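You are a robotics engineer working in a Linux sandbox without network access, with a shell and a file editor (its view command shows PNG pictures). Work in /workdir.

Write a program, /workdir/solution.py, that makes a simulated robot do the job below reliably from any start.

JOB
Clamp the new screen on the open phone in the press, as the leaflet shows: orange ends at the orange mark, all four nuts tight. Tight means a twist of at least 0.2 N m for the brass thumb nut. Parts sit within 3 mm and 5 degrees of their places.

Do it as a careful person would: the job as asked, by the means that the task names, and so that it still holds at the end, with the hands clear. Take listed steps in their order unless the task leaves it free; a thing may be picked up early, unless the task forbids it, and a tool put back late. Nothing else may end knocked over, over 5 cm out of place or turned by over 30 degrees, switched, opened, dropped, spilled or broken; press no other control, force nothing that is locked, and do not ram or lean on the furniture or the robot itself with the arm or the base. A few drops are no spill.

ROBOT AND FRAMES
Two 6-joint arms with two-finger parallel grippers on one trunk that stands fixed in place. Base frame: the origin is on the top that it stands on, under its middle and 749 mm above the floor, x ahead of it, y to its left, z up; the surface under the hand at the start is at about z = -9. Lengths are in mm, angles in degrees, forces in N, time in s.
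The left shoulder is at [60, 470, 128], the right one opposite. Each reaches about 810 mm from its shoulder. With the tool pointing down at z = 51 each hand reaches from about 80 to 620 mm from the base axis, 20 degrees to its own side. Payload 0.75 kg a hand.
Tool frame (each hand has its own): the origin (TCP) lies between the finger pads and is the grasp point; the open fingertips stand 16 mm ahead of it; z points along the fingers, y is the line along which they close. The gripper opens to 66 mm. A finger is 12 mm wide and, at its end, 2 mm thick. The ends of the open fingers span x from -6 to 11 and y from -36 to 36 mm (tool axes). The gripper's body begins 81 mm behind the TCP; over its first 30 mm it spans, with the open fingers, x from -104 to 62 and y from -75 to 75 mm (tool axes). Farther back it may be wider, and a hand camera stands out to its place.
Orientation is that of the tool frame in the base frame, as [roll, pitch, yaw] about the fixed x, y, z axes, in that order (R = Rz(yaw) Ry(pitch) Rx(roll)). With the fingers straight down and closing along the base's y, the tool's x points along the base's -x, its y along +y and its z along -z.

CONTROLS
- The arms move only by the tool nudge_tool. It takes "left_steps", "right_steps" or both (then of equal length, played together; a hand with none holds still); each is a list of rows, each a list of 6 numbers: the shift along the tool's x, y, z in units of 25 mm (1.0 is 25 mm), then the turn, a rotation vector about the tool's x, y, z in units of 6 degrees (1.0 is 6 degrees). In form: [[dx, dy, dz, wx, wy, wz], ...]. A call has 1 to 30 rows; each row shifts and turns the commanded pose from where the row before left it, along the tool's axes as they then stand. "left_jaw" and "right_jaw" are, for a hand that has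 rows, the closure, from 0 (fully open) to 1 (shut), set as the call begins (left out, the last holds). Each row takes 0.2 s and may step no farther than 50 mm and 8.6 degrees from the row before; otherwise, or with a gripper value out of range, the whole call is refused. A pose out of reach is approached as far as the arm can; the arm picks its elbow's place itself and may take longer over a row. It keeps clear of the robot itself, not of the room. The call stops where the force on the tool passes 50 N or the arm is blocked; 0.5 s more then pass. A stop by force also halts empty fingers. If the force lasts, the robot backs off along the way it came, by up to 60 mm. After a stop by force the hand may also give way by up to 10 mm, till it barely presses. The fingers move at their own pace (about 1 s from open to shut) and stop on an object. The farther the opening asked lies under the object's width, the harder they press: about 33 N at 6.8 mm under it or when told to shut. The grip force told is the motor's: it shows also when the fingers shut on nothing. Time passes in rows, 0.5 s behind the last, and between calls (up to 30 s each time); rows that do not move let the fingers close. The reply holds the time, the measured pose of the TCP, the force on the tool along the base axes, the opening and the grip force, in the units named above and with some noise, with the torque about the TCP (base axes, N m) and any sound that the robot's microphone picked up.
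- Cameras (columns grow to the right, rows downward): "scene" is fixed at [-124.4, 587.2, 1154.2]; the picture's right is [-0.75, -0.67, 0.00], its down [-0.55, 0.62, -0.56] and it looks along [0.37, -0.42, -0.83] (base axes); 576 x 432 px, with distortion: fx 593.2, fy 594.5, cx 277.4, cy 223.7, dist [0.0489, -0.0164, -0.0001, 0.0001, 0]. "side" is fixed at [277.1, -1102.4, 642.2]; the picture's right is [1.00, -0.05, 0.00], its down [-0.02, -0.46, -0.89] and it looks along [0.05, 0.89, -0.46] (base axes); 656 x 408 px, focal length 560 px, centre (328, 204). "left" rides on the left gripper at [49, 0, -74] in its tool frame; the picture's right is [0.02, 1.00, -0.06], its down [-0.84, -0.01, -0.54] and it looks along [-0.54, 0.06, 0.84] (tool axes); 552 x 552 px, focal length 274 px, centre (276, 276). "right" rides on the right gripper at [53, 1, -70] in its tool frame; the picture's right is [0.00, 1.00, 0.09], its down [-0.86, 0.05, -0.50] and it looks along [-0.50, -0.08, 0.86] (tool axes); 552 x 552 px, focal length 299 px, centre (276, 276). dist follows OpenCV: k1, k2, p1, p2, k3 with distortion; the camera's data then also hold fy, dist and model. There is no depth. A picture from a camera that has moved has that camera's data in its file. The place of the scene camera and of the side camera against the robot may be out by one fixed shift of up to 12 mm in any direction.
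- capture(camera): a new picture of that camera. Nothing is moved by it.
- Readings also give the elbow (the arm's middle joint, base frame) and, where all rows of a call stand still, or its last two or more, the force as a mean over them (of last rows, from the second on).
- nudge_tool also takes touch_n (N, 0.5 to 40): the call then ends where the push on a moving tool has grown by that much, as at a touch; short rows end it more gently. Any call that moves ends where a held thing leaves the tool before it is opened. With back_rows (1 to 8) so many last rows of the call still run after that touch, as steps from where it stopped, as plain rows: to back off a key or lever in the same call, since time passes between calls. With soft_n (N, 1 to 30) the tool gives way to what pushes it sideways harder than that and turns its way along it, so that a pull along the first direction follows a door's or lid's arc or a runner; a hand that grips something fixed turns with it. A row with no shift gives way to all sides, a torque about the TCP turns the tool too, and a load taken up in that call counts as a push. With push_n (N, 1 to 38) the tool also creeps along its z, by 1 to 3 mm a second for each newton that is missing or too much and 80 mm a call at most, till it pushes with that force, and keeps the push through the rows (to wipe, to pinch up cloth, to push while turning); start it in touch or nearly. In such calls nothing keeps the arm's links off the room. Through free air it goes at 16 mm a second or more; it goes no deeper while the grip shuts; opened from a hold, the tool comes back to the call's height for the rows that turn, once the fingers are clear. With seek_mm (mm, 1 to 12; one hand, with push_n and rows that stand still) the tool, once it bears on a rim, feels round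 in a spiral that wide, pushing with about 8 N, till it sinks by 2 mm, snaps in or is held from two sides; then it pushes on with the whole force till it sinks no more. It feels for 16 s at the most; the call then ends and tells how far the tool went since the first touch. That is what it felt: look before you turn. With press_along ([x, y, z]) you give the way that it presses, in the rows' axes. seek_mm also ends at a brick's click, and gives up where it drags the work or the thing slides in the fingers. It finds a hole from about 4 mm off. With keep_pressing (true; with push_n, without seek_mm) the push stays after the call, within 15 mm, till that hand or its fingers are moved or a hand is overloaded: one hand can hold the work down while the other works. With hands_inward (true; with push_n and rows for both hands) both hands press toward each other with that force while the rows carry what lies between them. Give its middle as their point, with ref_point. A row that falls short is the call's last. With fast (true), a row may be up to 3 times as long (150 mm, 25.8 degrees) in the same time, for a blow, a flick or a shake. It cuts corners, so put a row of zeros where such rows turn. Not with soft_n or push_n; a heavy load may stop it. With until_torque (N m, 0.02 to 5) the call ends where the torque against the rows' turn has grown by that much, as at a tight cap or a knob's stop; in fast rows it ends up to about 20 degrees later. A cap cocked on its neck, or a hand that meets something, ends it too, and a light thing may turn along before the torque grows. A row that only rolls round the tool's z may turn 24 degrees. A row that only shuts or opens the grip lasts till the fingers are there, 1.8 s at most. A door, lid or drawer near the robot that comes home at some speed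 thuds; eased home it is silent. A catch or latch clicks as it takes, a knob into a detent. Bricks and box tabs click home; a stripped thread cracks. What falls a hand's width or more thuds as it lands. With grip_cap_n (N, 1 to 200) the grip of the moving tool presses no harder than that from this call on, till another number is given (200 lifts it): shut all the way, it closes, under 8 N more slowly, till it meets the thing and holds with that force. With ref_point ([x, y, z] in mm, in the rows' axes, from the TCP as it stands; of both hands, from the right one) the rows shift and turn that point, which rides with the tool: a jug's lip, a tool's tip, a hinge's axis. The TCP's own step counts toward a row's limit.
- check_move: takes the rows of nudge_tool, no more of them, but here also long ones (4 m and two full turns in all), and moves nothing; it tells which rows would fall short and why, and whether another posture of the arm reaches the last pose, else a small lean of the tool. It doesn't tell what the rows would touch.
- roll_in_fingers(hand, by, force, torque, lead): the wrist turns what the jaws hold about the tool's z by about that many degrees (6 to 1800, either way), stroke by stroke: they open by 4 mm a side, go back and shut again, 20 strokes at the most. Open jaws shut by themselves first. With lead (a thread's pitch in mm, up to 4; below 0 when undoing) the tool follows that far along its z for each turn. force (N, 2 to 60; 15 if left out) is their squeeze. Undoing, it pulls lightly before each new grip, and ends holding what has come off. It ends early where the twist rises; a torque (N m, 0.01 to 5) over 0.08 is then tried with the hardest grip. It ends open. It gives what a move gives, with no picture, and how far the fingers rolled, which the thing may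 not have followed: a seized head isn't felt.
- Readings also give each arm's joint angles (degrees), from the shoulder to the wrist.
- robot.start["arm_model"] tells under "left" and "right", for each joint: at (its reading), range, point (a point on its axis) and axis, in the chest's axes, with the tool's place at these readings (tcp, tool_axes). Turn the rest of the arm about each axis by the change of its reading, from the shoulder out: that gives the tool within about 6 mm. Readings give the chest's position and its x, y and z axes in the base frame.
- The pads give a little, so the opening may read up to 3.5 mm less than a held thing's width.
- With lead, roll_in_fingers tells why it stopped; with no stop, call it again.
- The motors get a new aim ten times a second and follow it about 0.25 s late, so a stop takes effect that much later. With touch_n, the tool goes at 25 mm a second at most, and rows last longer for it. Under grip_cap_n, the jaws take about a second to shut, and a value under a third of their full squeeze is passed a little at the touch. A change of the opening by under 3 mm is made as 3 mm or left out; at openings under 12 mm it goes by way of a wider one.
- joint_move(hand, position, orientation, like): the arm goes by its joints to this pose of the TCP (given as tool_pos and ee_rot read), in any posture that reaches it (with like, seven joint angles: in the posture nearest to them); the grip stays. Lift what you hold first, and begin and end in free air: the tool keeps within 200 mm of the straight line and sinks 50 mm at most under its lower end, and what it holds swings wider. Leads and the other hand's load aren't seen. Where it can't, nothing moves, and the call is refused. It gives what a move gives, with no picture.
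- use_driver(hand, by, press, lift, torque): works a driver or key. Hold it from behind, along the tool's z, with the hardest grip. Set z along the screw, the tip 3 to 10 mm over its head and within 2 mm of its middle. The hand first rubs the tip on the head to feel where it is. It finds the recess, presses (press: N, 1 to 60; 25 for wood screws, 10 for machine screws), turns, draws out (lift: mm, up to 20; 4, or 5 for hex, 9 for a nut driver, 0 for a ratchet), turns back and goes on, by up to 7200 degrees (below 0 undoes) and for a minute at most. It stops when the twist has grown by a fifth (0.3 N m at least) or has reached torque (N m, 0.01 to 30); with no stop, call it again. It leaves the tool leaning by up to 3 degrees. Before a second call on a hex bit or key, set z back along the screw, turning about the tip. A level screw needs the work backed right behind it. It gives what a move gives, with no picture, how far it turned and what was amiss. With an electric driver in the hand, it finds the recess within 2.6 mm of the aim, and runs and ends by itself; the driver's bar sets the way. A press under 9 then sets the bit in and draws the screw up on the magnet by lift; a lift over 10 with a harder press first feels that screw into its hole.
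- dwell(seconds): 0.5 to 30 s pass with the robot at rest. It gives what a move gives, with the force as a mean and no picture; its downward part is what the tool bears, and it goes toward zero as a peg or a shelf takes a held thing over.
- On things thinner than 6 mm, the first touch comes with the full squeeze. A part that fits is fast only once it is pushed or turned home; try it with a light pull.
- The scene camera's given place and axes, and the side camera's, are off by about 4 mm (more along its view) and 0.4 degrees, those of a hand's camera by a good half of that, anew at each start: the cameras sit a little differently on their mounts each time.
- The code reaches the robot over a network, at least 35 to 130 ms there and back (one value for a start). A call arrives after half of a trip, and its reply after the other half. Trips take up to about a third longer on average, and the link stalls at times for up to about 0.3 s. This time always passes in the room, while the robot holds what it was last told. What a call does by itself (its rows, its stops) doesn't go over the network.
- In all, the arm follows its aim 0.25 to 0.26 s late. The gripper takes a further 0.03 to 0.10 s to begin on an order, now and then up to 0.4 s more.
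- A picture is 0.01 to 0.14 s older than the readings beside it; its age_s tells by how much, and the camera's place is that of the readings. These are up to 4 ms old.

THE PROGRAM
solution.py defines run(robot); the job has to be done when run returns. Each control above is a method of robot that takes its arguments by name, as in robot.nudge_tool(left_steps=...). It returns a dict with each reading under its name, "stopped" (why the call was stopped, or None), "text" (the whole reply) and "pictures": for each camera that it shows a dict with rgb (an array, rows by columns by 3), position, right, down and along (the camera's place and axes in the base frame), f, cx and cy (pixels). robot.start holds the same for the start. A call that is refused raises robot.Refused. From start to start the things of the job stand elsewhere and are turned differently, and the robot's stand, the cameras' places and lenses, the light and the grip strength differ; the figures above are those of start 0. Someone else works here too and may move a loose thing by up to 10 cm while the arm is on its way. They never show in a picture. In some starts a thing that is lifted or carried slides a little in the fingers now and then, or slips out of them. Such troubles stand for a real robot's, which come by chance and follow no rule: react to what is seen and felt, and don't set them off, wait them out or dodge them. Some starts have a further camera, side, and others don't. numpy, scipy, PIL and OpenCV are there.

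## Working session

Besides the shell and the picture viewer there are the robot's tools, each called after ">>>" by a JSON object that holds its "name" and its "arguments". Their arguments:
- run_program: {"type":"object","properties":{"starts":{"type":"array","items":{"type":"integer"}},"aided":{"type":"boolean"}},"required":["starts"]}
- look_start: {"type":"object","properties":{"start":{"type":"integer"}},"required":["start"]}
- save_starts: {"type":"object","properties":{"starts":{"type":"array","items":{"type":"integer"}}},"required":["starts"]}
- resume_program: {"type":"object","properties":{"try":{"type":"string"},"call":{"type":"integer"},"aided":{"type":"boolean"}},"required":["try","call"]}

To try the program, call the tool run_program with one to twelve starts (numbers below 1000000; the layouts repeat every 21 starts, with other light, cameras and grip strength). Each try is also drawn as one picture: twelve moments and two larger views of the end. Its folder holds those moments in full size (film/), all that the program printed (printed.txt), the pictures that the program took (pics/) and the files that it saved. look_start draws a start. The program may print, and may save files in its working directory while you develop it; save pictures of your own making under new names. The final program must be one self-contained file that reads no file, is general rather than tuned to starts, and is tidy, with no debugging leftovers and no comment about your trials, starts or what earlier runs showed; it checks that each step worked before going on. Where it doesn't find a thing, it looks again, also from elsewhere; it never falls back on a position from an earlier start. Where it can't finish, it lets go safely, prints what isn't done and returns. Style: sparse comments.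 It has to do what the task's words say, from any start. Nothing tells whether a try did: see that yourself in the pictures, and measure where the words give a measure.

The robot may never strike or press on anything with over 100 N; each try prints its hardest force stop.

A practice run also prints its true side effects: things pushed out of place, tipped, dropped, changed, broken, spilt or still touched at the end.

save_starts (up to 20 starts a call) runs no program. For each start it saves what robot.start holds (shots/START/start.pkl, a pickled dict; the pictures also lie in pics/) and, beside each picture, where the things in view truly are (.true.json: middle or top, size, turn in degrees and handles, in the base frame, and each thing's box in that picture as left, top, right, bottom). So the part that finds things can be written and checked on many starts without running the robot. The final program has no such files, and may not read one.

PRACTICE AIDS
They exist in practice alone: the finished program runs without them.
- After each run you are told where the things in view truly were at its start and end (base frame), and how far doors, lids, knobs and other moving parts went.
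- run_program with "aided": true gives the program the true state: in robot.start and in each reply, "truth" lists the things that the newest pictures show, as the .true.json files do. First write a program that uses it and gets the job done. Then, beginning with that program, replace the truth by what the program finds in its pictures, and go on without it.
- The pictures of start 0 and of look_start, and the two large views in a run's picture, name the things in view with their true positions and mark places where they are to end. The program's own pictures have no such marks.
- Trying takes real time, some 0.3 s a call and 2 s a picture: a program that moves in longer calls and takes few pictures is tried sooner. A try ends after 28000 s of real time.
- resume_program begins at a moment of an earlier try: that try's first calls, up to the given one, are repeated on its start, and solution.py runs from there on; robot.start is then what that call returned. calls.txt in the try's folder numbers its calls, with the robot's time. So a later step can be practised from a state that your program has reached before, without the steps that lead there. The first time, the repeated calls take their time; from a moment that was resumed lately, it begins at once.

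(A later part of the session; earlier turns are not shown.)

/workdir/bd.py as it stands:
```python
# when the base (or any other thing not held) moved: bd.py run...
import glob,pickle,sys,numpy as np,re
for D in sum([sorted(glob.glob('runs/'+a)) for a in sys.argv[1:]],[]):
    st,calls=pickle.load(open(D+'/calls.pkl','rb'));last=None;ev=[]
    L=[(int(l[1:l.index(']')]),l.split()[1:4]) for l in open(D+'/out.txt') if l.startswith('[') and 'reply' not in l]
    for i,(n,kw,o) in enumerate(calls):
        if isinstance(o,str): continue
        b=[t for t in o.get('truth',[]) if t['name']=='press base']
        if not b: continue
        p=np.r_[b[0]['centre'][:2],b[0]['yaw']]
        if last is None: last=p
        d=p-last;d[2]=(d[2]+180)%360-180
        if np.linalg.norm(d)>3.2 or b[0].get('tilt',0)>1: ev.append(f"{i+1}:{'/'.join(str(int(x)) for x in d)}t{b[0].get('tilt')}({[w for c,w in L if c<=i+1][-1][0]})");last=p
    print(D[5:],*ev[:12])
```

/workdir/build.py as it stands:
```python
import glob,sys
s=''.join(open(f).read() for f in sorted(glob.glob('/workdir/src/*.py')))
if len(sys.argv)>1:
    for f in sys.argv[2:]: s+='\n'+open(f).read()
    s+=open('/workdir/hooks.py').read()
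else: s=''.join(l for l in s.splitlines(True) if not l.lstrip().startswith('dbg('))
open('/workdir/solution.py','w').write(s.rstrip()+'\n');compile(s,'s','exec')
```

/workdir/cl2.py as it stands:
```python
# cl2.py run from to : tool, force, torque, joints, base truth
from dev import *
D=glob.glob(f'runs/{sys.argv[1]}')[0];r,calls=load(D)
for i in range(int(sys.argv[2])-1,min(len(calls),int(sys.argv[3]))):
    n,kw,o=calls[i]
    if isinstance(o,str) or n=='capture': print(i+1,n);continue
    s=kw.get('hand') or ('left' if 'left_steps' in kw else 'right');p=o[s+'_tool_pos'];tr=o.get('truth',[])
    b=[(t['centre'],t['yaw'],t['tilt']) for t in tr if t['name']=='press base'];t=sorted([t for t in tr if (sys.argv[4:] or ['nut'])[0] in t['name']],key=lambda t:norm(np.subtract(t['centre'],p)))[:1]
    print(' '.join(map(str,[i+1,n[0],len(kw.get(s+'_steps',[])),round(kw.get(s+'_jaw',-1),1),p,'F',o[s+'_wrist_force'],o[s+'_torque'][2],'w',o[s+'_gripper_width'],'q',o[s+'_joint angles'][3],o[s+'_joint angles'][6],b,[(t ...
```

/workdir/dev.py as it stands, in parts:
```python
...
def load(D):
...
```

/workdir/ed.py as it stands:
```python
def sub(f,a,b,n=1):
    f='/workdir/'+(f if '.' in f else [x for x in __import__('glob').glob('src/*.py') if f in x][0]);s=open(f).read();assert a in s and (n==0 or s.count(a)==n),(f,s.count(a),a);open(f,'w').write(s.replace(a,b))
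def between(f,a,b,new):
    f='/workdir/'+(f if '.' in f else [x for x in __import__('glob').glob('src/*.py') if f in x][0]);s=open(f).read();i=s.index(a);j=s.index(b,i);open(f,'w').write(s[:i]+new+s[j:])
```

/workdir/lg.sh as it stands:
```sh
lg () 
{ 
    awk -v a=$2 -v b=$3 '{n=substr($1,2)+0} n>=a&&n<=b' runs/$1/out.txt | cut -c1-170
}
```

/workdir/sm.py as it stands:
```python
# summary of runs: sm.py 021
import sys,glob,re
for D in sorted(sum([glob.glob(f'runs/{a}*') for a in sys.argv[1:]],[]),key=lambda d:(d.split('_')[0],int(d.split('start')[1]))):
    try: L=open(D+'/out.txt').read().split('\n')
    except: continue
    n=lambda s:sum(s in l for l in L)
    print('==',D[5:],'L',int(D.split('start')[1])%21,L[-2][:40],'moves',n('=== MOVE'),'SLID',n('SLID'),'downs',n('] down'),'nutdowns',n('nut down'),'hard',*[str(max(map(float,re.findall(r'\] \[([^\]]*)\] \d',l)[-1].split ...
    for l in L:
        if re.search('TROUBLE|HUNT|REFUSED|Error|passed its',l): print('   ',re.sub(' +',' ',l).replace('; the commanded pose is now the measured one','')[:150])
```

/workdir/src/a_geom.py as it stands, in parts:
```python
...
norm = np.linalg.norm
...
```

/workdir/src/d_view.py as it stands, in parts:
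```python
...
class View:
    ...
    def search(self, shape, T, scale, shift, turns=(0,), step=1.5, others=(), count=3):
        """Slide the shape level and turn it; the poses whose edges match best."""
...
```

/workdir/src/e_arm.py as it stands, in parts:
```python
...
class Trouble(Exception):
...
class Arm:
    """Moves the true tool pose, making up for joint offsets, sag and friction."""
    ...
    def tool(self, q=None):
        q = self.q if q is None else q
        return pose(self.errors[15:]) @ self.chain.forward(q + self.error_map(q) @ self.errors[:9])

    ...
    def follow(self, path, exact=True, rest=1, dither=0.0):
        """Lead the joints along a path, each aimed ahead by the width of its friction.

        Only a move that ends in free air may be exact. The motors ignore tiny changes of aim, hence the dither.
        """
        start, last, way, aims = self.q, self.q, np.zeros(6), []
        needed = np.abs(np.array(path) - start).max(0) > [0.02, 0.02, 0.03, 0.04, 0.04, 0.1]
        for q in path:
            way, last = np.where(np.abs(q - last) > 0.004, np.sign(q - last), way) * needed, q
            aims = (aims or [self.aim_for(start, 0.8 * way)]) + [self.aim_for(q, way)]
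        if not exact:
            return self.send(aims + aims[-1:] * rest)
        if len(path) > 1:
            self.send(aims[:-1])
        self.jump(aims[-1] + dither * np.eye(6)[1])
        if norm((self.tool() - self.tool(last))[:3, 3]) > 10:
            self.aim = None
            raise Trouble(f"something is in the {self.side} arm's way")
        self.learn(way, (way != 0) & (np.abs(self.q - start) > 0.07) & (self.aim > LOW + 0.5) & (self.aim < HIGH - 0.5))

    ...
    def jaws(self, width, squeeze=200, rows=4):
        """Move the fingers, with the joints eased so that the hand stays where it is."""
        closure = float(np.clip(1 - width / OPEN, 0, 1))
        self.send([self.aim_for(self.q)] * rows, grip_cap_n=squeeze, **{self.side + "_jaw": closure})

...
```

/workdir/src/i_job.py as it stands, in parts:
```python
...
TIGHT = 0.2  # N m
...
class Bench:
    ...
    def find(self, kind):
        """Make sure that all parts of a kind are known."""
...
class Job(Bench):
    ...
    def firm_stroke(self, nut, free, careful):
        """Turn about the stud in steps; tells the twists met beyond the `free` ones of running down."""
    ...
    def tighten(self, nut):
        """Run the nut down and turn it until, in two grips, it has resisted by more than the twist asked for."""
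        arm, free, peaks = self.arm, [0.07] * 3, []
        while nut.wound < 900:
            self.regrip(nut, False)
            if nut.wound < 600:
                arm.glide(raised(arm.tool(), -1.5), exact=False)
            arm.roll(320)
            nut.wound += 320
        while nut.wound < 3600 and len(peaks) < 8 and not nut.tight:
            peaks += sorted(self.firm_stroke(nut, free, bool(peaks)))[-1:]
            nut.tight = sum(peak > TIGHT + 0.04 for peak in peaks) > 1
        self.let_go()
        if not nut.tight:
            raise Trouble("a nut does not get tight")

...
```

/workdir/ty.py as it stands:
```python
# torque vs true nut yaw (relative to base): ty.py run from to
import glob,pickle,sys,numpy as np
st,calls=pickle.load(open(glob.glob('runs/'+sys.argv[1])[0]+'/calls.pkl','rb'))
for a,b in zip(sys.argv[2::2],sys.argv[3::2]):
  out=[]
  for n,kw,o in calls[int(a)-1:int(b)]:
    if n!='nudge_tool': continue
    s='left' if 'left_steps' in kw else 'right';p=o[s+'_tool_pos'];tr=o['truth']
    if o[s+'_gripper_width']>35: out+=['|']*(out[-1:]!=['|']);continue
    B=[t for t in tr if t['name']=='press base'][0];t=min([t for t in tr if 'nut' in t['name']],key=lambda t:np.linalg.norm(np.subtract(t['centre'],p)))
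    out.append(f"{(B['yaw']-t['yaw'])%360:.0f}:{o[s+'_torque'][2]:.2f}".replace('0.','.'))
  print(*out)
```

```bash
cd /workdir && cat > /tmp/e.py <<'EOF'
from ed import *
sub('i_job','''        while nut.wound < 3600 and len(peaks) < 8 and not nut.tight:
            peaks += sorted(self.firm_stroke(nut, free, bool(peaks)))[-1:]
            nut.tight = sum(peak > TIGHT + 0.04 for peak in peaks) > 1
''','''        while nut.wound < 3600 and len(peaks) < 6 and sum(peak > TIGHT + 0.12 for peak in peaks) < 2:
            peaks += sorted(self.firm_stroke(nut, free, bool(peaks)))[-1:]
        nut.tight = sum(peak > TIGHT + 0.03 for peak in peaks) > 1
''')
EOF
python3 /tmp/e.py; . ./lg.sh; lg 025_start18 687 775 | sed 's/  */ /g' | cut -c1-130; python3 cl2.py 025_start18 692 695 | cut -c1-150
```

```text
[687] HUNT nut [ 0.45 0.46 0.45 154.84] [285. 108. 13.] yaw 174 tilt 91 from [295. 103. 14.] TRUE [([291.0, 107.0, 13.0], -119.0, 
[687] rss 359
[687] === MOVE nut [278.96 111.71 13.52] 90 None left (0, 1, 45) 33.7 993.1
[692] locate nut 0.57 0.53 60 [ 0.37 -1. 1.49 -4.34 -0.07 0. ]
[694] TROUBLE something is in the left arm's way
[698] rss 359
[698] === MOVE nut [280.74 111.86 13.9 ] 90 None left (0, -1, -38) 42.0 1016.5
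[703] locate nut 0.36 0.22 71 [-0.07 0.09 -1.78 2.23 0.41 0. ]
[703] TROUBLE the nut is not where it was
[716] HUNT nut [ 0.47 0.67 0.62 181.34] [289. 107. 14.] yaw -12 tilt 90 from [281. 112. 14.] TRUE [([291.0, 107.0, 13.0], -119.0, 
[726] HUNT nut [ 0.62 0.69 0.65 165.44] [289. 107. 14.] yaw -10 tilt 91 from [295. 103. 14.] TRUE [([291.0, 107.0, 13.0], -119.0, 
[726] rss 359
[726] === MOVE nut [295.11 102.91 14. ] 90 None left (0, 1, 45) 30.0 1069.0
[730] locate nut 0.84 0.8 58 [ 0.35 -0.63 0.71 -1.97 0.06 -0. ]
[733] locate nut 0.81 0.73 57 [0.59 0.6 0.9 3.02 0.08 0. ]
[737] locate nut 0.75 0.68 57 [ 0.39 -0.34 1.1 -0.44 -0.05 0. ]
[744] at grasp [ 0.04 -0.02 0.61 -0.07 -0.07 0.73] [-0.4, -0.4, -2.0]
[745] width 26.3 28.0 33.4
[748] load [0.8 0.8] 39 [ 0.63 -0.16 0.46 0.05 -0.03 0.12] 26.3
[751] load [0.6 0.79] 37 [ 0.09 0.09 0.1 -0. -0.03 -0. ] SLID [-1.15 0.25 3.45 0.06 3.83 0.07] 26.3
[759] rss 359
[759] stopover 67.38916343357054 inf
[759] === MOVE nut [113.66 176.48 0.39] 0 1 left (0, 0, 0, 0) 67.4 1110.8
[763] locate nut 0.78 0.73 57 [ 1.35 -0.79 -0.34 0.04 -0.08 -0. ]
[766] locate nut 0.6 0.57 57 [-0.48 -0.17 0.79 0.05 -0.01 0. ]
[770] locate nut 0.68 0.61 58 [-0.44 -0.01 0.55 0.09 -0.08 0. ]
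[772] at grasp [-0.56 -0.2 -0.3 0.24 0.07 0.08] [-0.5, -0.6, 2.5]
[773] width 26.6 28.0 32.7
692 capture
693 n 4 -1 [337.2 68.7 59.6] F [-3.1 3.3 0.3] -03 w 42.2 q 24.8 -155.4 [379 -45 32] -84 0 [291 107 13] -119 90
694 j 0 -1 [331.1 68.4 45] F [-1.7 2.5 1.2] -02 w 42.2 q 26.6 -155 [379 -45 32] -84 0 [291 107 13] -119 90
695 j 0 -1 [330.6 68.8 45.5] F [-2.3 2.9 -0.2] -01 w 42.2 q 26.4 -155 [379 -45 32] -84 0 [291 107 13] -119 90
```

```bash
cd /workdir && cat > /tmp/e.py <<'EOF'
from ed import *
sub('e_arm','''        if norm((self.tool() - self.tool(last))[:3, 3]) > 10:
''','''        if norm((self.tool() - self.tool(last))[:3, 3]) > (10 if norm(self.reply[self.side + "_wrist_force"]) > 10 else 22):
''')
EOF
python3 /tmp/e.py; cat > chaos.py <<'EOF'
_send=Arm.send;RNG=np.random.default_rng();DROPS=[]
def send(s,aims,**extra):
    if JOB.load and not extra and len(aims)>3 and len(DROPS)<5 and s.tool()[2,3]>JOB.world.table+60 and norm((s.tool(aims[-1])-s.tool(aims[0]))[:3,3])>25 and RNG.random()<0.022*len(aims):
        k=RNG.integers(2,len(aims));_send(s,aims[:k]);_send(s,(aims+aims[-1:]*3)[k:k+2],**{s.side+'_jaw':max(0,1-(s.width+14)/66)});s.jaws(0,20,6)
        DROPS.append(1);raise Trouble('CHAOS drop '+JOB.load.kind.name)
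    return _send(s,aims,**extra)
Arm.send=send
EOF
python3 build.py dev chaos.py
```

```text
(no output)
```

>>> {"name": "run_program", "arguments": {"starts": [100,102,105,109,111,113,118,120], "aided": true}}

```text
start 100: the program ran to its end; ended at 1970 s after 1260 calls; force stops 0; side effects: none; picture: runs/027_start100/film.png
truly, at the start (base frame, mm): press base middle [369.0, -11.0, 30.0], turned -86.0 degrees; blue end nest middle [226.0, 43.0, 12.0], turned 56.0 degrees; blue end nest middle [172.0, 233.0, 12.0], turned -131.0 degrees; red bed block middle [24.0, 207.0, 1.0], turned -98.0 degrees; open phone body middle [490.0, -263.0, 10.0], turned -83.0 degrees; new screen middle [403.0, -286.0, 8.0], turned 85.0 degrees; green rubber pad middle [483.0, -26.0, 1.0], turned -87.0 degrees; pressure plate middle [315.0, -299.0, 10.0], turned -84.0 degrees; black cross bar middle [406.0, 153.0, 1.0], turned 54.0 degrees; black cross bar middle [338.0, 432.0, 1.0], turned 147.0 degrees; brass thumb nut middle [260.0, 263.0, 4.0], turned -89.0 degrees; brass thumb nut middle [385.0, 235.0, 4.0], turned -80.0 degrees; brass thumb nut middle [225.0, 127.0, 4.0], turned 117.0 degrees; brass thumb nut middle [451.0, 239.0, 4.0], turned -43.0 degrees; ribbed rest middle [400.0, -286.0, 2.0], turned -84.0 degrees; leaflet middle [638.0, -5.0, 130.0], turned -87.0 degrees
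truly, at the end (base frame, mm): press base middle [378.0, -7.0, 30.0], turned -90.0 degrees; blue end nest middle [378.0, 56.0, 26.0], turned 90.0 degrees; blue end nest middle [379.0, -69.0, 26.0], turned -89.0 degrees; red bed block middle [378.0, -7.0, 15.0], turned 90.0 degrees; open phone body middle [379.0, -7.0, 23.0], turned -89.0 degrees; new screen middle [379.0, -6.0, 28.0], turned -90.0 degrees; green rubber pad middle [378.0, -8.0, 34.0], turned -89.0 degrees; pressure plate middle [379.0, -8.0, 41.0], turned -90.0 degrees; black cross bar middle [379.0, 33.0, 50.0], turned 90.0 degrees; black cross bar middle [379.0, -47.0, 50.0], turned 90.0 degrees; brass thumb nut middle [428.0, -47.0, 62.0], turned -53.0 degrees; brass thumb nut middle [428.0, 33.0, 62.0], turned -173.0 degrees; brass thumb nut middle [329.0, -47.0, 62.0], turned -61.0 degrees; brass thumb nut middle [329.0, 33.0, 62.0], turned 163.0 degrees; silver shield can middle [288.0, -440.0, 9.0], turned -86.0 degrees; brown link board middle [344.0, -478.0, 7.0], turned -86.0 degrees

start 102: the program ran to its end; ended at 962 s after 574 calls; force stops 0; side effects: none; picture: runs/027_start102/film.png
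truly, at the start (base frame, mm): press base middle [377.0, -42.0, 32.0], turned -84.0 degrees; blue end nest middle [437.0, 163.0, 14.0], turned 124.0 degrees; blue end nest middle [443.0, 291.0, 14.0], turned 168.0 degrees; red bed block middle [203.0, 81.0, 3.0], turned -139.0 degrees; open phone body middle [476.0, -248.0, 14.0], turned -83.0 degrees; new screen middle [364.0, -255.0, 11.0], turned 97.0 degrees; green rubber pad middle [488.0, -1.0, 3.0], turned -84.0 degrees; pressure plate middle [283.0, -269.0, 13.0], turned 93.0 degrees; black cross bar middle [201.0, 361.0, 4.0], turned 96.0 degrees; black cross bar middle [174.0, -91.0, 4.0], turned -94.0 degrees; brass thumb nut middle [304.0, 99.0, 7.0], turned -44.0 degrees; brass thumb nut middle [117.0, 176.0, 7.0], turned 9.0 degrees; brass thumb nut middle [297.0, 173.0, 7.0], turned 156.0 degrees; brass thumb nut middle [391.0, 356.0, 7.0], turned -55.0 degrees; ribbed rest middle [368.0, -257.0, 5.0], turned -83.0 degrees; leaflet middle [644.0, -4.0, 135.0], turned -87.0 degrees
truly, at the end (base frame, mm): press base middle [377.0, -42.0, 32.0], turned -84.0 degrees; blue end nest middle [437.0, 163.0, 14.0], turned 124.0 degrees; blue end nest middle [162.0, 42.0, 14.0], turned -91.0 degrees; red bed block middle [377.0, -43.0, 18.0], turned 96.0 degrees; open phone body middle [476.0, -248.0, 14.0], turned -83.0 degrees; new screen middle [364.0, -255.0, 11.0], turned 97.0 degrees; green rubber pad middle [488.0, -1.0, 3.0], turned -84.0 degrees; pressure plate middle [283.0, -269.0, 13.0], turned 93.0 degrees; black cross bar middle [201.0, 361.0, 4.0], turned 96.0 degrees; black cross bar middle [174.0, -91.0, 4.0], turned -94.0 degrees; brass thumb nut middle [304.0, 99.0, 7.0], turned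 -44.0 degrees; brass thumb nut middle [117.0, 176.0, 7.0], turned 9.0 degrees; brass thumb nut middle [297.0, 173.0, 7.0], turned 156.0 degrees; brass thumb nut middle [391.0, 356.0, 7.0], turned -55.0 degrees; silver shield can middle [316.0, -440.0, 12.0], turned -92.0 degrees; white sim reader middle [314.0, -518.0, 12.0], turned -92.0 degrees
Stopped, as a nest could not be fitted. Not done: nest, phone, screen, pad, plate, bar, nut.

start 105: the program ran to its end; ended at 1984 s after 1304 calls; force stops 0; side effects: none; picture: runs/027_start105/film.png
truly, at the start (base frame, mm): press base middle [345.0, -33.0, 23.0], turned -67.0 degrees; blue end nest middle [196.0, 8.0, 5.0], turned 150.0 degrees; blue end nest middle [338.0, 141.0, 5.0], turned -86.0 degrees; red bed block middle [477.0, 190.0, -5.0], turned -119.0 degrees; open phone body middle [267.0, -284.0, 5.0], turned -102.0 degrees; new screen middle [364.0, -268.0, 3.0], turned 102.0 degrees; green rubber pad middle [494.0, -65.0, -5.0], turned -88.0 degrees; pressure plate middle [447.0, -253.0, 5.0], turned -63.0 degrees; black cross bar middle [190.0, -86.0, -5.0], turned -125.0 degrees; black cross bar middle [441.0, 337.0, -5.0], turned 180.0 degrees; brass thumb nut middle [209.0, 168.0, -2.0], turned 140.0 degrees; brass thumb nut middle [116.0, 207.0, -2.0], turned 150.0 degrees; brass thumb nut middle [251.0, 194.0, -2.0], turned -6.0 degrees; brass thumb nut middle [406.0, 194.0, -2.0], turned -175.0 degrees; ribbed rest middle [360.0, -269.0, -4.0], turned -79.0 degrees; leaflet middle [643.0, -13.0, 132.0], turned -85.0 degrees
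truly, at the end (base frame, mm): press base middle [345.0, -33.0, 23.0], turned -67.0 degrees; blue end nest middle [369.0, -88.0, 19.0], turned -67.0 degrees; blue end nest middle [322.0, 22.0, 19.0], turned 113.0 degrees; red bed block middle [345.0, -33.0, 9.0], turned 113.0 degrees; open phone body middle [345.0, -33.0, 16.0], turned -67.0 degrees; new screen middle [345.0, -33.0, 21.0], turned -67.0 degrees; green rubber pad middle [345.0, -33.0, 26.0], turned 113.0 degrees; pressure plate middle [345.0, -33.0, 33.0], turned 113.0 degrees; black cross bar middle [361.0, -67.0, 42.0], turned 113.0 degrees; black cross bar middle [331.0, 2.0, 42.0], turned 113.0 degrees; brass thumb nut middle [404.0, -50.0, 53.0], turned 77.0 degrees; brass thumb nut middle [287.0, -16.0, 53.0], turned -113.0 degrees; brass thumb nut middle [317.0, -86.0, 53.0], turned -136.0 degrees; brass thumb nut middle [374.0, 20.0, 53.0], turned 139.0 degrees; silver shield can middle [275.0, -501.0, 4.0], turned -78.0 degrees; brown link board middle [333.0, -530.0, 3.0], turned -78.0 degrees

start 109: the program ran to its end; ended at 1882 s after 1231 calls; force stops 0; side effects: none; picture: runs/027_start109/film.png
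truly, at the start (base frame, mm): press base middle [244.0, 12.0, 27.0], turned -77.0 degrees; blue end nest middle [492.0, 245.0, 11.0], turned -73.0 degrees; blue end nest middle [388.0, 412.0, 11.0], turned 5.0 degrees; red bed block middle [343.0, 130.0, 1.0], turned 38.0 degrees; open phone body middle [443.0, -220.0, 11.0], turned -64.0 degrees; new screen middle [348.0, -212.0, 9.0], turned 82.0 degrees; green rubber pad middle [488.0, 6.0, 1.0], turned -97.0 degrees; pressure plate middle [256.0, -210.0, 11.0], turned -75.0 degrees; black cross bar middle [397.0, -29.0, 2.0], turned -164.0 degrees; black cross bar middle [552.0, 322.0, 2.0], turned 122.0 degrees; brass thumb nut middle [280.0, 163.0, 4.0], turned -68.0 degrees; brass thumb nut middle [210.0, 219.0, 4.0], turned 27.0 degrees; brass thumb nut middle [355.0, 303.0, 4.0], turned 160.0 degrees; brass thumb nut middle [308.0, 331.0, 4.0], turned -17.0 degrees; ribbed rest middle [350.0, -213.0, 3.0], turned -91.0 degrees; leaflet middle [630.0, -18.0, 123.0], turned -96.0 degrees
truly, at the end (base frame, mm): press base middle [244.0, 12.0, 27.0], turned -77.0 degrees; blue end nest middle [258.0, -42.0, 24.0], turned -77.0 degrees; blue end nest middle [232.0, 67.0, 24.0], turned 103.0 degrees; red bed block middle [244.0, 13.0, 14.0], turned -77.0 degrees; open phone body middle [244.0, 13.0, 21.0], turned -77.0 degrees; new screen middle [245.0, 13.0, 26.0], turned -77.0 degrees; green rubber pad middle [244.0, 12.0, 31.0], turned -77.0 degrees; pressure plate middle [245.0, 13.0, 38.0], turned -77.0 degrees; black cross bar middle [253.0, -22.0, 45.0], turned -77.0 degrees; black cross bar middle [236.0, 46.0, 45.0], turned -77.0 degrees; brass thumb nut middle [279.0, 57.0, 56.0], turned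 -64.0 degrees; brass thumb nut middle [295.0, -12.0, 56.0], turned -56.0 degrees; brass thumb nut middle [193.0, 37.0, 56.0], turned 142.0 degrees; brass thumb nut middle [209.0, -32.0, 56.0], turned -94.0 degrees; brown link board middle [287.0, -453.0, 10.0], turned -71.0 degrees; green main board middle [367.0, -469.0, 11.0], turned -71.0 degrees

start 111: the program ran to its end; ended at 2082 s after 1402 calls; force stops 0; side effects: none; picture: runs/027_start111/film.png
truly, at the start (base frame, mm): press base middle [291.0, -45.0, 22.0], turned -88.0 degrees; blue end nest middle [62.0, 233.0, 5.0], turned 19.0 degrees; blue end nest middle [388.0, 216.0, 5.0], turned -162.0 degrees; red bed block middle [379.0, 335.0, -6.0], turned 51.0 degrees; open phone body middle [362.0, -242.0, 5.0], turned 108.0 degrees; new screen middle [256.0, -245.0, 3.0], turned -95.0 degrees; green rubber pad middle [423.0, -44.0, -6.0], turned -94.0 degrees; pressure plate middle [157.0, -233.0, 5.0], turned 96.0 degrees; black cross bar middle [141.0, -8.0, -5.0], turned -152.0 degrees; black cross bar middle [348.0, 104.0, -5.0], turned 112.0 degrees; brass thumb nut middle [225.0, 138.0, -3.0], turned -47.0 degrees; brass thumb nut middle [205.0, 248.0, -3.0], turned 112.0 degrees; brass thumb nut middle [327.0, 163.0, -3.0], turned -175.0 degrees; brass thumb nut middle [285.0, 301.0, -3.0], turned -90.0 degrees; ribbed rest middle [253.0, -241.0, -4.0], turned -93.0 degrees; leaflet middle [579.0, -54.0, 133.0], turned -94.0 degrees
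truly, at the end (base frame, mm): press base middle [290.0, -46.0, 22.0], turned -88.0 degrees; blue end nest middle [293.0, -106.0, 19.0], turned -88.0 degrees; blue end nest middle [288.0, 15.0, 19.0], turned 92.0 degrees; red bed block middle [291.0, -46.0, 8.0], turned -89.0 degrees; open phone body middle [291.0, -45.0, 16.0], turned -88.0 degrees; new screen middle [291.0, -45.0, 21.0], turned -88.0 degrees; green rubber pad middle [291.0, -47.0, 26.0], turned -88.0 degrees; pressure plate middle [291.0, -46.0, 33.0], turned -88.0 degrees; black cross bar middle [292.0, -83.0, 41.0], turned -87.0 degrees; black cross bar middle [290.0, -8.0, 41.0], turned -88.0 degrees; brass thumb nut middle [244.0, -86.0, 53.0], turned 138.0 degrees; brass thumb nut middle [241.0, -9.0, 53.0], turned 76.0 degrees; brass thumb nut middle [336.0, -5.0, 53.0], turned -5.0 degrees; brass thumb nut middle [339.0, -82.0, 53.0], turned 4.0 degrees; white phone battery middle [316.0, -461.0, 4.0], turned -85.0 degrees; brown link board middle [256.0, -502.0, 1.0], turned -85.0 degrees

start 113: the program ran to its end; ended at 1638 s after 1004 calls; force stops 0; side effects: none; picture: runs/027_start113/film.png
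truly, at the start (base frame, mm): press base middle [280.0, 91.0, 25.0], turned -81.0 degrees; blue end nest middle [351.0, 365.0, 8.0], turned -29.0 degrees; blue end nest middle [439.0, 348.0, 8.0], turned -131.0 degrees; red bed block middle [406.0, 258.0, -2.0], turned -120.0 degrees; open phone body middle [237.0, -162.0, 8.0], turned -88.0 degrees; new screen middle [325.0, -176.0, 5.0], turned 82.0 degrees; green rubber pad middle [403.0, 69.0, -2.0], turned -96.0 degrees; pressure plate middle [423.0, -182.0, 7.0], turned -96.0 degrees; black cross bar middle [132.0, -11.0, -2.0], turned -41.0 degrees; black cross bar middle [36.0, 296.0, -2.0], turned -119.0 degrees; brass thumb nut middle [228.0, 319.0, 1.0], turned -72.0 degrees; brass thumb nut middle [173.0, 353.0, 1.0], turned -76.0 degrees; brass thumb nut middle [205.0, 249.0, 1.0], turned -155.0 degrees; brass thumb nut middle [236.0, 418.0, 1.0], turned 21.0 degrees; green main board middle [375.0, -453.0, 8.0], turned -95.0 degrees; phone frame middle [455.0, -415.0, 11.0], turned -95.0 degrees
truly, at the end (base frame, mm): press base middle [280.0, 91.0, 25.0], turned -81.0 degrees; blue end nest middle [271.0, 149.0, 22.0], turned 99.0 degrees; blue end nest middle [290.0, 33.0, 22.0], turned -81.0 degrees; red bed block middle [280.0, 90.0, 11.0], turned -81.0 degrees; open phone body middle [281.0, 91.0, 19.0], turned -81.0 degrees; new screen middle [281.0, 92.0, 23.0], turned -81.0 degrees; green rubber pad middle [281.0, 92.0, 29.0], turned 99.0 degrees; pressure plate middle [280.0, 90.0, 35.0], turned 99.0 degrees; black cross bar middle [287.0, 54.0, 44.0], turned -80.0 degrees; black cross bar middle [33.0, 249.0, -2.0], turned -116.0 degrees; brass thumb nut middle [228.0, 319.0,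 1.0], turned -72.0 degrees; brass thumb nut middle [173.0, 353.0, 1.0], turned -76.0 degrees; brass thumb nut middle [205.0, 249.0, 1.0], turned -155.0 degrees; brass thumb nut middle [236.0, 418.0, 1.0], turned 21.0 degrees; white sim reader middle [256.0, -437.0, 7.0], turned -95.0 degrees; brown link board middle [313.0, -402.0, 6.0], turned -95.0 degrees
Stopped, as a bar was not found. Not done: bar, nut.

start 118: the program ran to its end; ended at 1886 s after 1254 calls; force stops 0; side effects: none; picture: runs/027_start118/film.png
truly, at the start (base frame, mm): press base middle [256.0, 83.0, 30.0], turned 169.0 degrees; blue end nest middle [318.0, -96.0, 12.0], turned -115.0 degrees; blue end nest middle [520.0, 182.0, 12.0], turned 6.0 degrees; red bed block middle [516.0, 328.0, 1.0], turned -158.0 degrees; open phone body middle [465.0, -226.0, 12.0], turned -74.0 degrees; new screen middle [360.0, -243.0, 9.0], turned 96.0 degrees; green rubber pad middle [444.0, -64.0, 1.0], turned -127.0 degrees; pressure plate middle [263.0, -254.0, 11.0], turned 76.0 degrees; black cross bar middle [416.0, 111.0, 2.0], turned 152.0 degrees; black cross bar middle [321.0, 386.0, 2.0], turned -100.0 degrees; brass thumb nut middle [238.0, 194.0, 4.0], turned 128.0 degrees; brass thumb nut middle [322.0, 340.0, 4.0], turned -154.0 degrees; brass thumb nut middle [391.0, 256.0, 4.0], turned 63.0 degrees; brass thumb nut middle [458.0, 362.0, 4.0], turned -141.0 degrees; ribbed rest middle [357.0, -247.0, 3.0], turned -88.0 degrees; leaflet middle [645.0, -7.0, 131.0], turned -99.0 degrees
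truly, at the end (base frame, mm): press base middle [258.0, 80.0, 30.0], turned 168.0 degrees; blue end nest middle [197.0, 93.0, 27.0], turned 168.0 degrees; blue end nest middle [318.0, 67.0, 27.0], turned -12.0 degrees; red bed block middle [258.0, 80.0, 16.0], turned 168.0 degrees; open phone body middle [258.0, 80.0, 24.0], turned 168.0 degrees; new screen middle [258.0, 80.0, 29.0], turned 168.0 degrees; green rubber pad middle [259.0, 81.0, 34.0], turned 168.0 degrees; pressure plate middle [257.0, 80.0, 41.0], turned 168.0 degrees; black cross bar middle [219.0, 88.0, 50.0], turned 168.0 degrees; black cross bar middle [297.0, 71.0, 50.0], turned 168.0 degrees; brass thumb nut middle [286.0, 24.0, 62.0], turned 145.0 degrees; brass thumb nut middle [229.0, 135.0, 62.0], turned -19.0 degrees; brass thumb nut middle [306.0, 119.0, 62.0], turned -107.0 degrees; brass thumb nut middle [209.0, 40.0, 62.0], turned 35.0 degrees; brown link board middle [284.0, -431.0, 8.0], turned -90.0 degrees; green main board middle [353.0, -474.0, 10.0], turned -90.0 degrees

start 120: the program ran to its end; ended at 1828 s after 1153 calls; force stops 0; side effects: none; picture: runs/027_start120/film.png
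truly, at the start (base frame, mm): press base middle [356.0, 127.0, 28.0], turned -115.0 degrees; blue end nest middle [546.0, 381.0, 10.0], turned 109.0 degrees; blue end nest middle [196.0, 165.0, 10.0], turned 73.0 degrees; red bed block middle [296.0, 301.0, -1.0], turned 88.0 degrees; open phone body middle [203.0, -111.0, 10.0], turned 107.0 degrees; new screen middle [292.0, -95.0, 8.0], turned 96.0 degrees; green rubber pad middle [479.0, 71.0, -1.0], turned -98.0 degrees; pressure plate middle [386.0, -83.0, 10.0], turned -86.0 degrees; black cross bar middle [382.0, 458.0, 0.0], turned -92.0 degrees; black cross bar middle [137.0, 280.0, 0.0], turned 8.0 degrees; brass thumb nut middle [231.0, 264.0, 2.0], turned -135.0 degrees; brass thumb nut middle [260.0, 427.0, 2.0], turned -153.0 degrees; brass thumb nut middle [510.0, 285.0, 2.0], turned 55.0 degrees; brass thumb nut middle [351.0, 352.0, 2.0], turned -9.0 degrees; phone frame middle [378.0, -358.0, 11.0], turned -102.0 degrees; green main board middle [292.0, -383.0, 8.0], turned -102.0 degrees
truly, at the end (base frame, mm): press base middle [356.0, 126.0, 28.0], turned -115.0 degrees; blue end nest middle [383.0, 182.0, 24.0], turned 65.0 degrees; blue end nest middle [330.0, 69.0, 24.0], turned -115.0 degrees; red bed block middle [356.0, 126.0, 14.0], turned 65.0 degrees; open phone body middle [357.0, 126.0, 21.0], turned -115.0 degrees; new screen middle [357.0, 126.0, 26.0], turned -115.0 degrees; green rubber pad middle [356.0, 125.0, 32.0], turned 65.0 degrees; pressure plate middle [357.0, 125.0, 39.0], turned 65.0 degrees; black cross bar middle [339.0, 90.0, 47.0], turned 65.0 degrees; black cross bar middle [373.0, 161.0, 47.0], turned -115.0 degrees; brass thumb nut middle [383.0,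 69.0, 59.0], turned -151.0 degrees; brass thumb nut middle [295.0, 110.0, 59.0], turned 41.0 degrees; brass thumb nut middle [417.0, 141.0, 59.0], turned -170.0 degrees; brass thumb nut middle [328.0, 182.0, 59.0], turned 111.0 degrees; green main board middle [292.0, -383.0, 8.0], turned -102.0 degrees; phone frame middle [378.0, -358.0, 11.0], turned -102.0 degrees
```

```bash
cd /workdir; python3 sm.py 027 | grep '^==' | cut -c1-250; grep -h carton runs/027*/out.txt | head -12
```

```text
== 027_start100 L 16 [1260] cpu 165 t 1970.1 moves 24 SLID 6 downs 14 nutdowns 4 hard .36 .37 .36 .38 .41 .36 .38 .41 
== 027_start102 L 18 [574] cpu 146 t 961.7 moves 16 SLID 3 downs 1 nutdowns 0 hard Stopped, as a nest could not be fitted. Not done: nest, phone, screen, pad, plate, bar, nut.
== 027_start105 L 0 [1304] cpu 178 t 1983.6 moves 21 SLID 3 downs 13 nutdowns 4 hard .32 .31 .31 .33 .3 .31 .3 .4 .38 .38 .35 .33 .25 .28 .28 .32 .3 
== 027_start109 L 4 [1231] cpu 175 t 1882.2 moves 21 SLID 3 downs 14 nutdowns 4 hard .41 .41 .37 .4 .36 .41 .38 .41 
== 027_start111 L 6 [1402] cpu 177 t 2081.6 moves 24 SLID 7 downs 14 nutdowns 5 hard .38 .4 .34 .34 .36 .36 .42 .37 
== 027_start113 L 8 [1004] cpu 290 t 1637.9 moves 18 SLID 0 downs 12 nutdowns 0 hard Stopped, as a bar was not found. Not done: bar, nut.
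== 027_start118 L 13 [1254] cpu 135 t 1886.5 moves 23 SLID 4 downs 15 nutdowns 4 hard .35 .38 .43 .34 .36 .39 .38 .4 
== 027_start120 L 15 [1153] cpu 132 t 1828.2 moves 19 SLID 2 downs 14 nutdowns 4 hard .43 .45 .4 .42 .39 .44 .41 .41 
[80] carton 0.24 [126. 104. 167.] [607.53 458.4 ] 161
[80] carton 0.37 [179. 126.  92.] [600.55 459.5 ] 91
[80] carton 0.53 [179. 126.  92.] [572.5  355.67] 55
[80] carton 0.4 [179. 126.  92.] [690.55 425.5 ] 84
[80] carton 0.47 [126. 104. 167.] [573.17 321.83] 60
[80] carton 0.29 [126. 104. 167.] [565.93 506.15] 7
[80] carton 0.49 [126. 104. 167.] [671.83 331.83] 60
[80] carton 0.32 [126. 104. 167.] [654.89 481.04] 17
```

```bash
cd /workdir && grep "MOVE\|TROUBLE\|HUNT\|width" runs/027_start102/out.txt | sed 's/\.0\b//g; s/  */ /g; s/\([0-9][0-9]\)\.[0-9]*/\1/g' | cut -c1-140 | sed -n 3,42p; python3 sm.py 027_start113 | sed 's/\.0\b//g' | tail -n +12 | cut -c1-130 | head -14
```

```text
[111] === MOVE nest [438 283 -0.29] 0 1 left (90, 0, 0, 0) 0 189
[126] width 9 9.8 19
[132] TROUBLE CHAOS drop nest
[146] HUNT nest [ 0.72 0.74 0.69 457 ] [409 299 13] yaw 167 tilt 90 from [427 251 57] TRUE [([412, 300, 12], -13, 90)]
[156] HUNT nest [ 0.71 0.74 0.67 483 ] [409 299 13] yaw 167 tilt 90 from [424 296 13] TRUE [([412, 300, 12], -13, 90)]
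[156] === MOVE nest [424 295 12] 90 None left (1, 1, -38) 0 260
[169] width 29 30 18
[183] === MOVE nest [167 55 36] 90 None left (0, -1, -38) 8.9 305
[184] TROUBLE the left arm does not reach that far
[187] === MOVE nest [167 55 36] 90 None right (0, -1, -38) 20 310
[206] width 25 26 18
[213] TROUBLE CHAOS drop nest
[229] HUNT nest [ 0.68 0.74 0.64 457 ] [202 62 12] yaw 20 tilt 89 from [181 42 97] TRUE [([205, 62, 12], -160, 90)]
[239] HUNT nest [ 0.67 0.73 0.66 472 ] [202 62 12] yaw 20 tilt 90 from [188 57 11] TRUE [([205, 62, 12], -160, 90)]
[239] === MOVE nest [187 57 11] 90 None right (1, 1, -38) 0 405
[259] width 29 30 19
[272] === MOVE nest [175 45 36] 90 None right (0, -1, -38) 25 454
[285] width 25 26 18
[291] TROUBLE CHAOS drop nest
[307] HUNT nest [ 0.78 0.82 0.77 389 ] [229 85 12] yaw 44 tilt 89 from [184 44 97] TRUE [([232, 85, 12], -135, 90)]
[317] HUNT nest [ 0.7 0.73 0.67 465 ] [229 84 12] yaw 44 tilt 90 from [218 74 12] TRUE [([232, 85, 12], -135, 90)]
[317] === MOVE nest [218 73 11] 90 None left (1, 1, 45) 10 538
[332] width 29 30 18
[344] === MOVE nest [167 24 36] 90 None left (0, 1, -38) 33 579
[359] width 25 26 18
[366] TROUBLE CHAOS drop nest
[380] HUNT nest [ 0.78 0.82 0.72 286 ] [174 78 11] yaw -9 tilt 96 from [180 47 96] TRUE [([178, 78, 12], 172, 95)]
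[390] HUNT nest [ 0.74 0.77 0.7 329 ] [174 78 11] yaw -8 tilt 96 from [189 76 13] TRUE [([178, 78, 12], 172, 95)]
[390] === MOVE nest [188 76 12] 96 None left (1, -1, -38) 5.6 657
[391] TROUBLE the left arm does not reach that far
[394] === MOVE nest [188 76 12] 96 None left (1, 1, 45) 20 667
[416] width 30 30 18
[422] TROUBLE CHAOS drop nest
[437] HUNT nest [ 0.71 0.75 0.66 318 ] [171 62 11] yaw -29 tilt 96 from [182 56 69] TRUE [([175, 62, 12], 151, 95)]
[447] HUNT nest [ 0.7 0.76 0.61 323 ] [171 62 11] yaw -29 tilt 96 from [184 55 13] TRUE [([175, 62, 12], 151, 95)]
[447] === MOVE nest [183 54 12] 90 None left (1, 1, -38) 10 748
[463] width 30 30 18
[477] === MOVE nest [152 55 36] 90 None left (0, 1, -38) 9 790
[478] TROUBLE the left arm does not reach that far
[481] === MOVE nest [152 55 36] 90 None right (0, 1, -38) 24 795
    [390] TROUBLE the right arm stopped (stopped in row 7 (right hand): the held thing left the tool)
    [405] HUNT phone [ 0.83 0.87 0.83 798.4 ] [256. -98. 7.] yaw -82 tilt 7 from [252. -71. 86.] TRUE [([252, -100, 5], -82, 7)]
    [467] TROUBLE the right arm stopped (stopped in row 5 (right hand): the held thing left the tool)
    [482] HUNT screen [ 0.85 0.89 0.83 708.5 ] [ 330. -174. 6.] yaw 83 tilt 1 from [ 331. -171. 41.] TRUE [([326, -176, 5], 82, 0)
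    [506] TROUBLE CHAOS drop screen
    [520] HUNT screen [ 0.84 0.88 0.79 677.5 ] [ 326. -137. 6.] yaw 57 tilt 6 from [ 320. -114. 58.] TRUE [([322, -139, 5], 57, 6)
    [686] TROUBLE the left arm stopped (stopped in row 7 (left hand): the held thing left the tool)
    [701] HUNT bar [ 0.8 0.86 0.72 405.4 ] [ 35. 247. -1.] yaw 93 tilt 179 from [ 51. 240. 45.] TRUE [([33, 249, -2], -116, 0)]
    [711] HUNT bar [ 0.75 0.76 0.74 479.4 ] [ 34. 247. -1.] yaw 77 tilt 178 from [ 35. 247. 3.] TRUE [([33, 249, -2], -116, 0)]
    [711] TROUBLE the bar is not where it was
    [725] HUNT bar [ 0.82 0.88 0.76 413.4 ] [ 34. 247. -1.] yaw 70 tilt 179 from [ 34. 247. 3.] TRUE [([33, 249, -2], -116, 0)]
    [735] HUNT bar [ 0.76 0.78 0.77 479.4 ] [ 34. 248. -1.] yaw 56 tilt 180 from [ 34. 247. 3.] TRUE [([33, 249, -2], -116, 0)]
    [735] TROUBLE the bar is not where it was
    [749] HUNT bar [ 0.84 0.88 0.78 413.4 ] [ 34. 247. -1.] yaw 72 tilt 179 from [ 34. 247. 3.] TRUE [([33, 249, -2], -116, 0)]
```

```bash
cd /workdir && cat > s2.py <<'EOF'
# compact event list: s2.py 027
import sys,glob,re,numpy as np
for D in sorted(sum([glob.glob(f'runs/{a}*') for a in sys.argv[1:]],[])):
    ev=[]
    for l in open(D+'/out.txt'):
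        c=l[1:l.find(']')]
        if 'CHAOS' in l: ev.append(f"\n  {c}:drop-{l.split()[-1]}")
        elif 'TROUBLE' in l: ev.append(f"\n  {c}:slip" if 'left the tool' in l else f"{c}:!{l.split('TROUBLE')[1].strip()[4:46]}!")
        elif 'HUNT' in l:
            b=re.findall(r'\[([^\[\]]*)\]',l);r=float(b[1].split()[0]);m=np.array(b[2].split(),float);t=re.search(r'tilt (\d+)',l)[1];tr=re.search(r'TRUE \[\(\[(.*?)\], \S+, (\d+)',l)
            e=f"e{np.linalg.norm(m-np.array(tr[1].split(','),float)):.0f} t{t}/{tr[2]}" if tr else f't{t}'
            ev.append(f"({l.split()[2][:3]} {r:.2f} z{m[2]:.0f} {e})".replace('0.','.'))
        elif '=== MOVE' in l and ' None ' in l: ev.append('via')
        elif 'Traceback' in l: ev.append('CRASH')
    print(D[5:],*ev)
EOF
python3 s2.py 027_start100 027_start105 027_start109 027_start111 027_start118 027_start120 | cut -c1-330
```

```text
027_start100 (bed .86 z-1 e3 t0/0) 
  145:drop-nest (nes .69 z10 e1 t90/90) (nes .69 z10 e1 t90/90) via 
  189:drop-nest (nes .79 z22 e1 t14/14) 
  224:drop-nest (nes .69 z13 e2 t0/0) 243:!nest has been moved! 
  379:drop-screen (scr .75 z-1 e1 t3/0) (scr .73 z-1 e2 t1/0) 
  417:slip 439:!fingers do not get round the screen! 
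  462:drop-screen (scr .77 z-1 e2 t2/0) (scr .76 z-1 e3 t1/0) via via via
027_start105 120:!nest is not where it was! (nes .75 z8 e6 t1/0) (nes .73 z8 e6 t0/0) 
  201:drop-nest (nes .71 z8 e4 t0/0) 
  241:drop-nest (nes .67 z22 e5 t0/0) 
  276:drop-phone (pho .84 z2 e4 t7/7) 
  342:drop-screen (scr .79 z4 e5 t1/0) 
  407:slip (pad .85 z-4 e4 t1/0) 
  447:drop-pad (pad .80 z32 e6 t60/60) (pad .83 z31 e5 t60/60) via via
027_start109 
  103:drop-bed (bed .78 z8 e2 t23/22) (bed .79 z9 e1 t23/22) 
  179:drop-nest (nes .68 z13 e4 t0/0) 
  213:drop-nest (nes .66 z31 e1 t44/44) (nes .65 z31 e1 t44/44) 
  258:drop-nest (nes .72 z12 e2 t1/0) (nes .71 z12 e2 t0/0) 
  341:drop-nest (nes .76 z12 e2 t179/180) (nes .68 z11 e3 t179/180) via via 
  568:slip (pla .73 z12 e2 t1/0) (bar .69 z1 e3 t1/0)
027_start111 (nes .62 z6 e2 t0/0) 136:!nest is not where it was! (nes .71 z9 e5 t1/0) via 
  200:drop-nest (nes .70 z6 e1 t0/0) 
  265:drop-phone (pho .78 z8 e4 t2/2) 
  300:drop-phone (pho .77 z9 e5 t2/2) 
  334:drop-phone (pho .75 z29 e4 t16/17) 376:!fingers do not get round the phone! 446:!screen has been moved! 
  506:drop-pad (pad .64 z18 e4 t19/20) 861:!nut has shifted in the fingers! via via
027_start118 
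  102:drop-bed (bed .87 z3 e3 t0/0) 123:!bed has been moved! 
  145:drop-bed (bed .89 z2 e2 t2/0) 
  179:drop-bed (bed .87 z2 e2 t1/0) 
  217:drop-bed (bed .79 z2 e4 t3/0) 
  328:drop-nest (nes .69 z13 e5 t90/90) (nes .69 z12 e5 t90/90) via via 379:!right arm does not reach that far! via via
027_start120 
  105:drop-bed (bed .81 z14 e2 t4/4) 
  144:drop-bed (bed .81 z13 e1 t2/0) 
  209:drop-nest (nes .36 z-5 e17 t130/90) (nes .70 z8 e2 t90/90) (nes .70 z8 e2 t90/90) via via 274:!left arm does not reach that far! via 
  298:drop-nest (nes .64 z10 e2 t0/0) 
  333:drop-nest (nes .66 z10 e2 t0/0)
```

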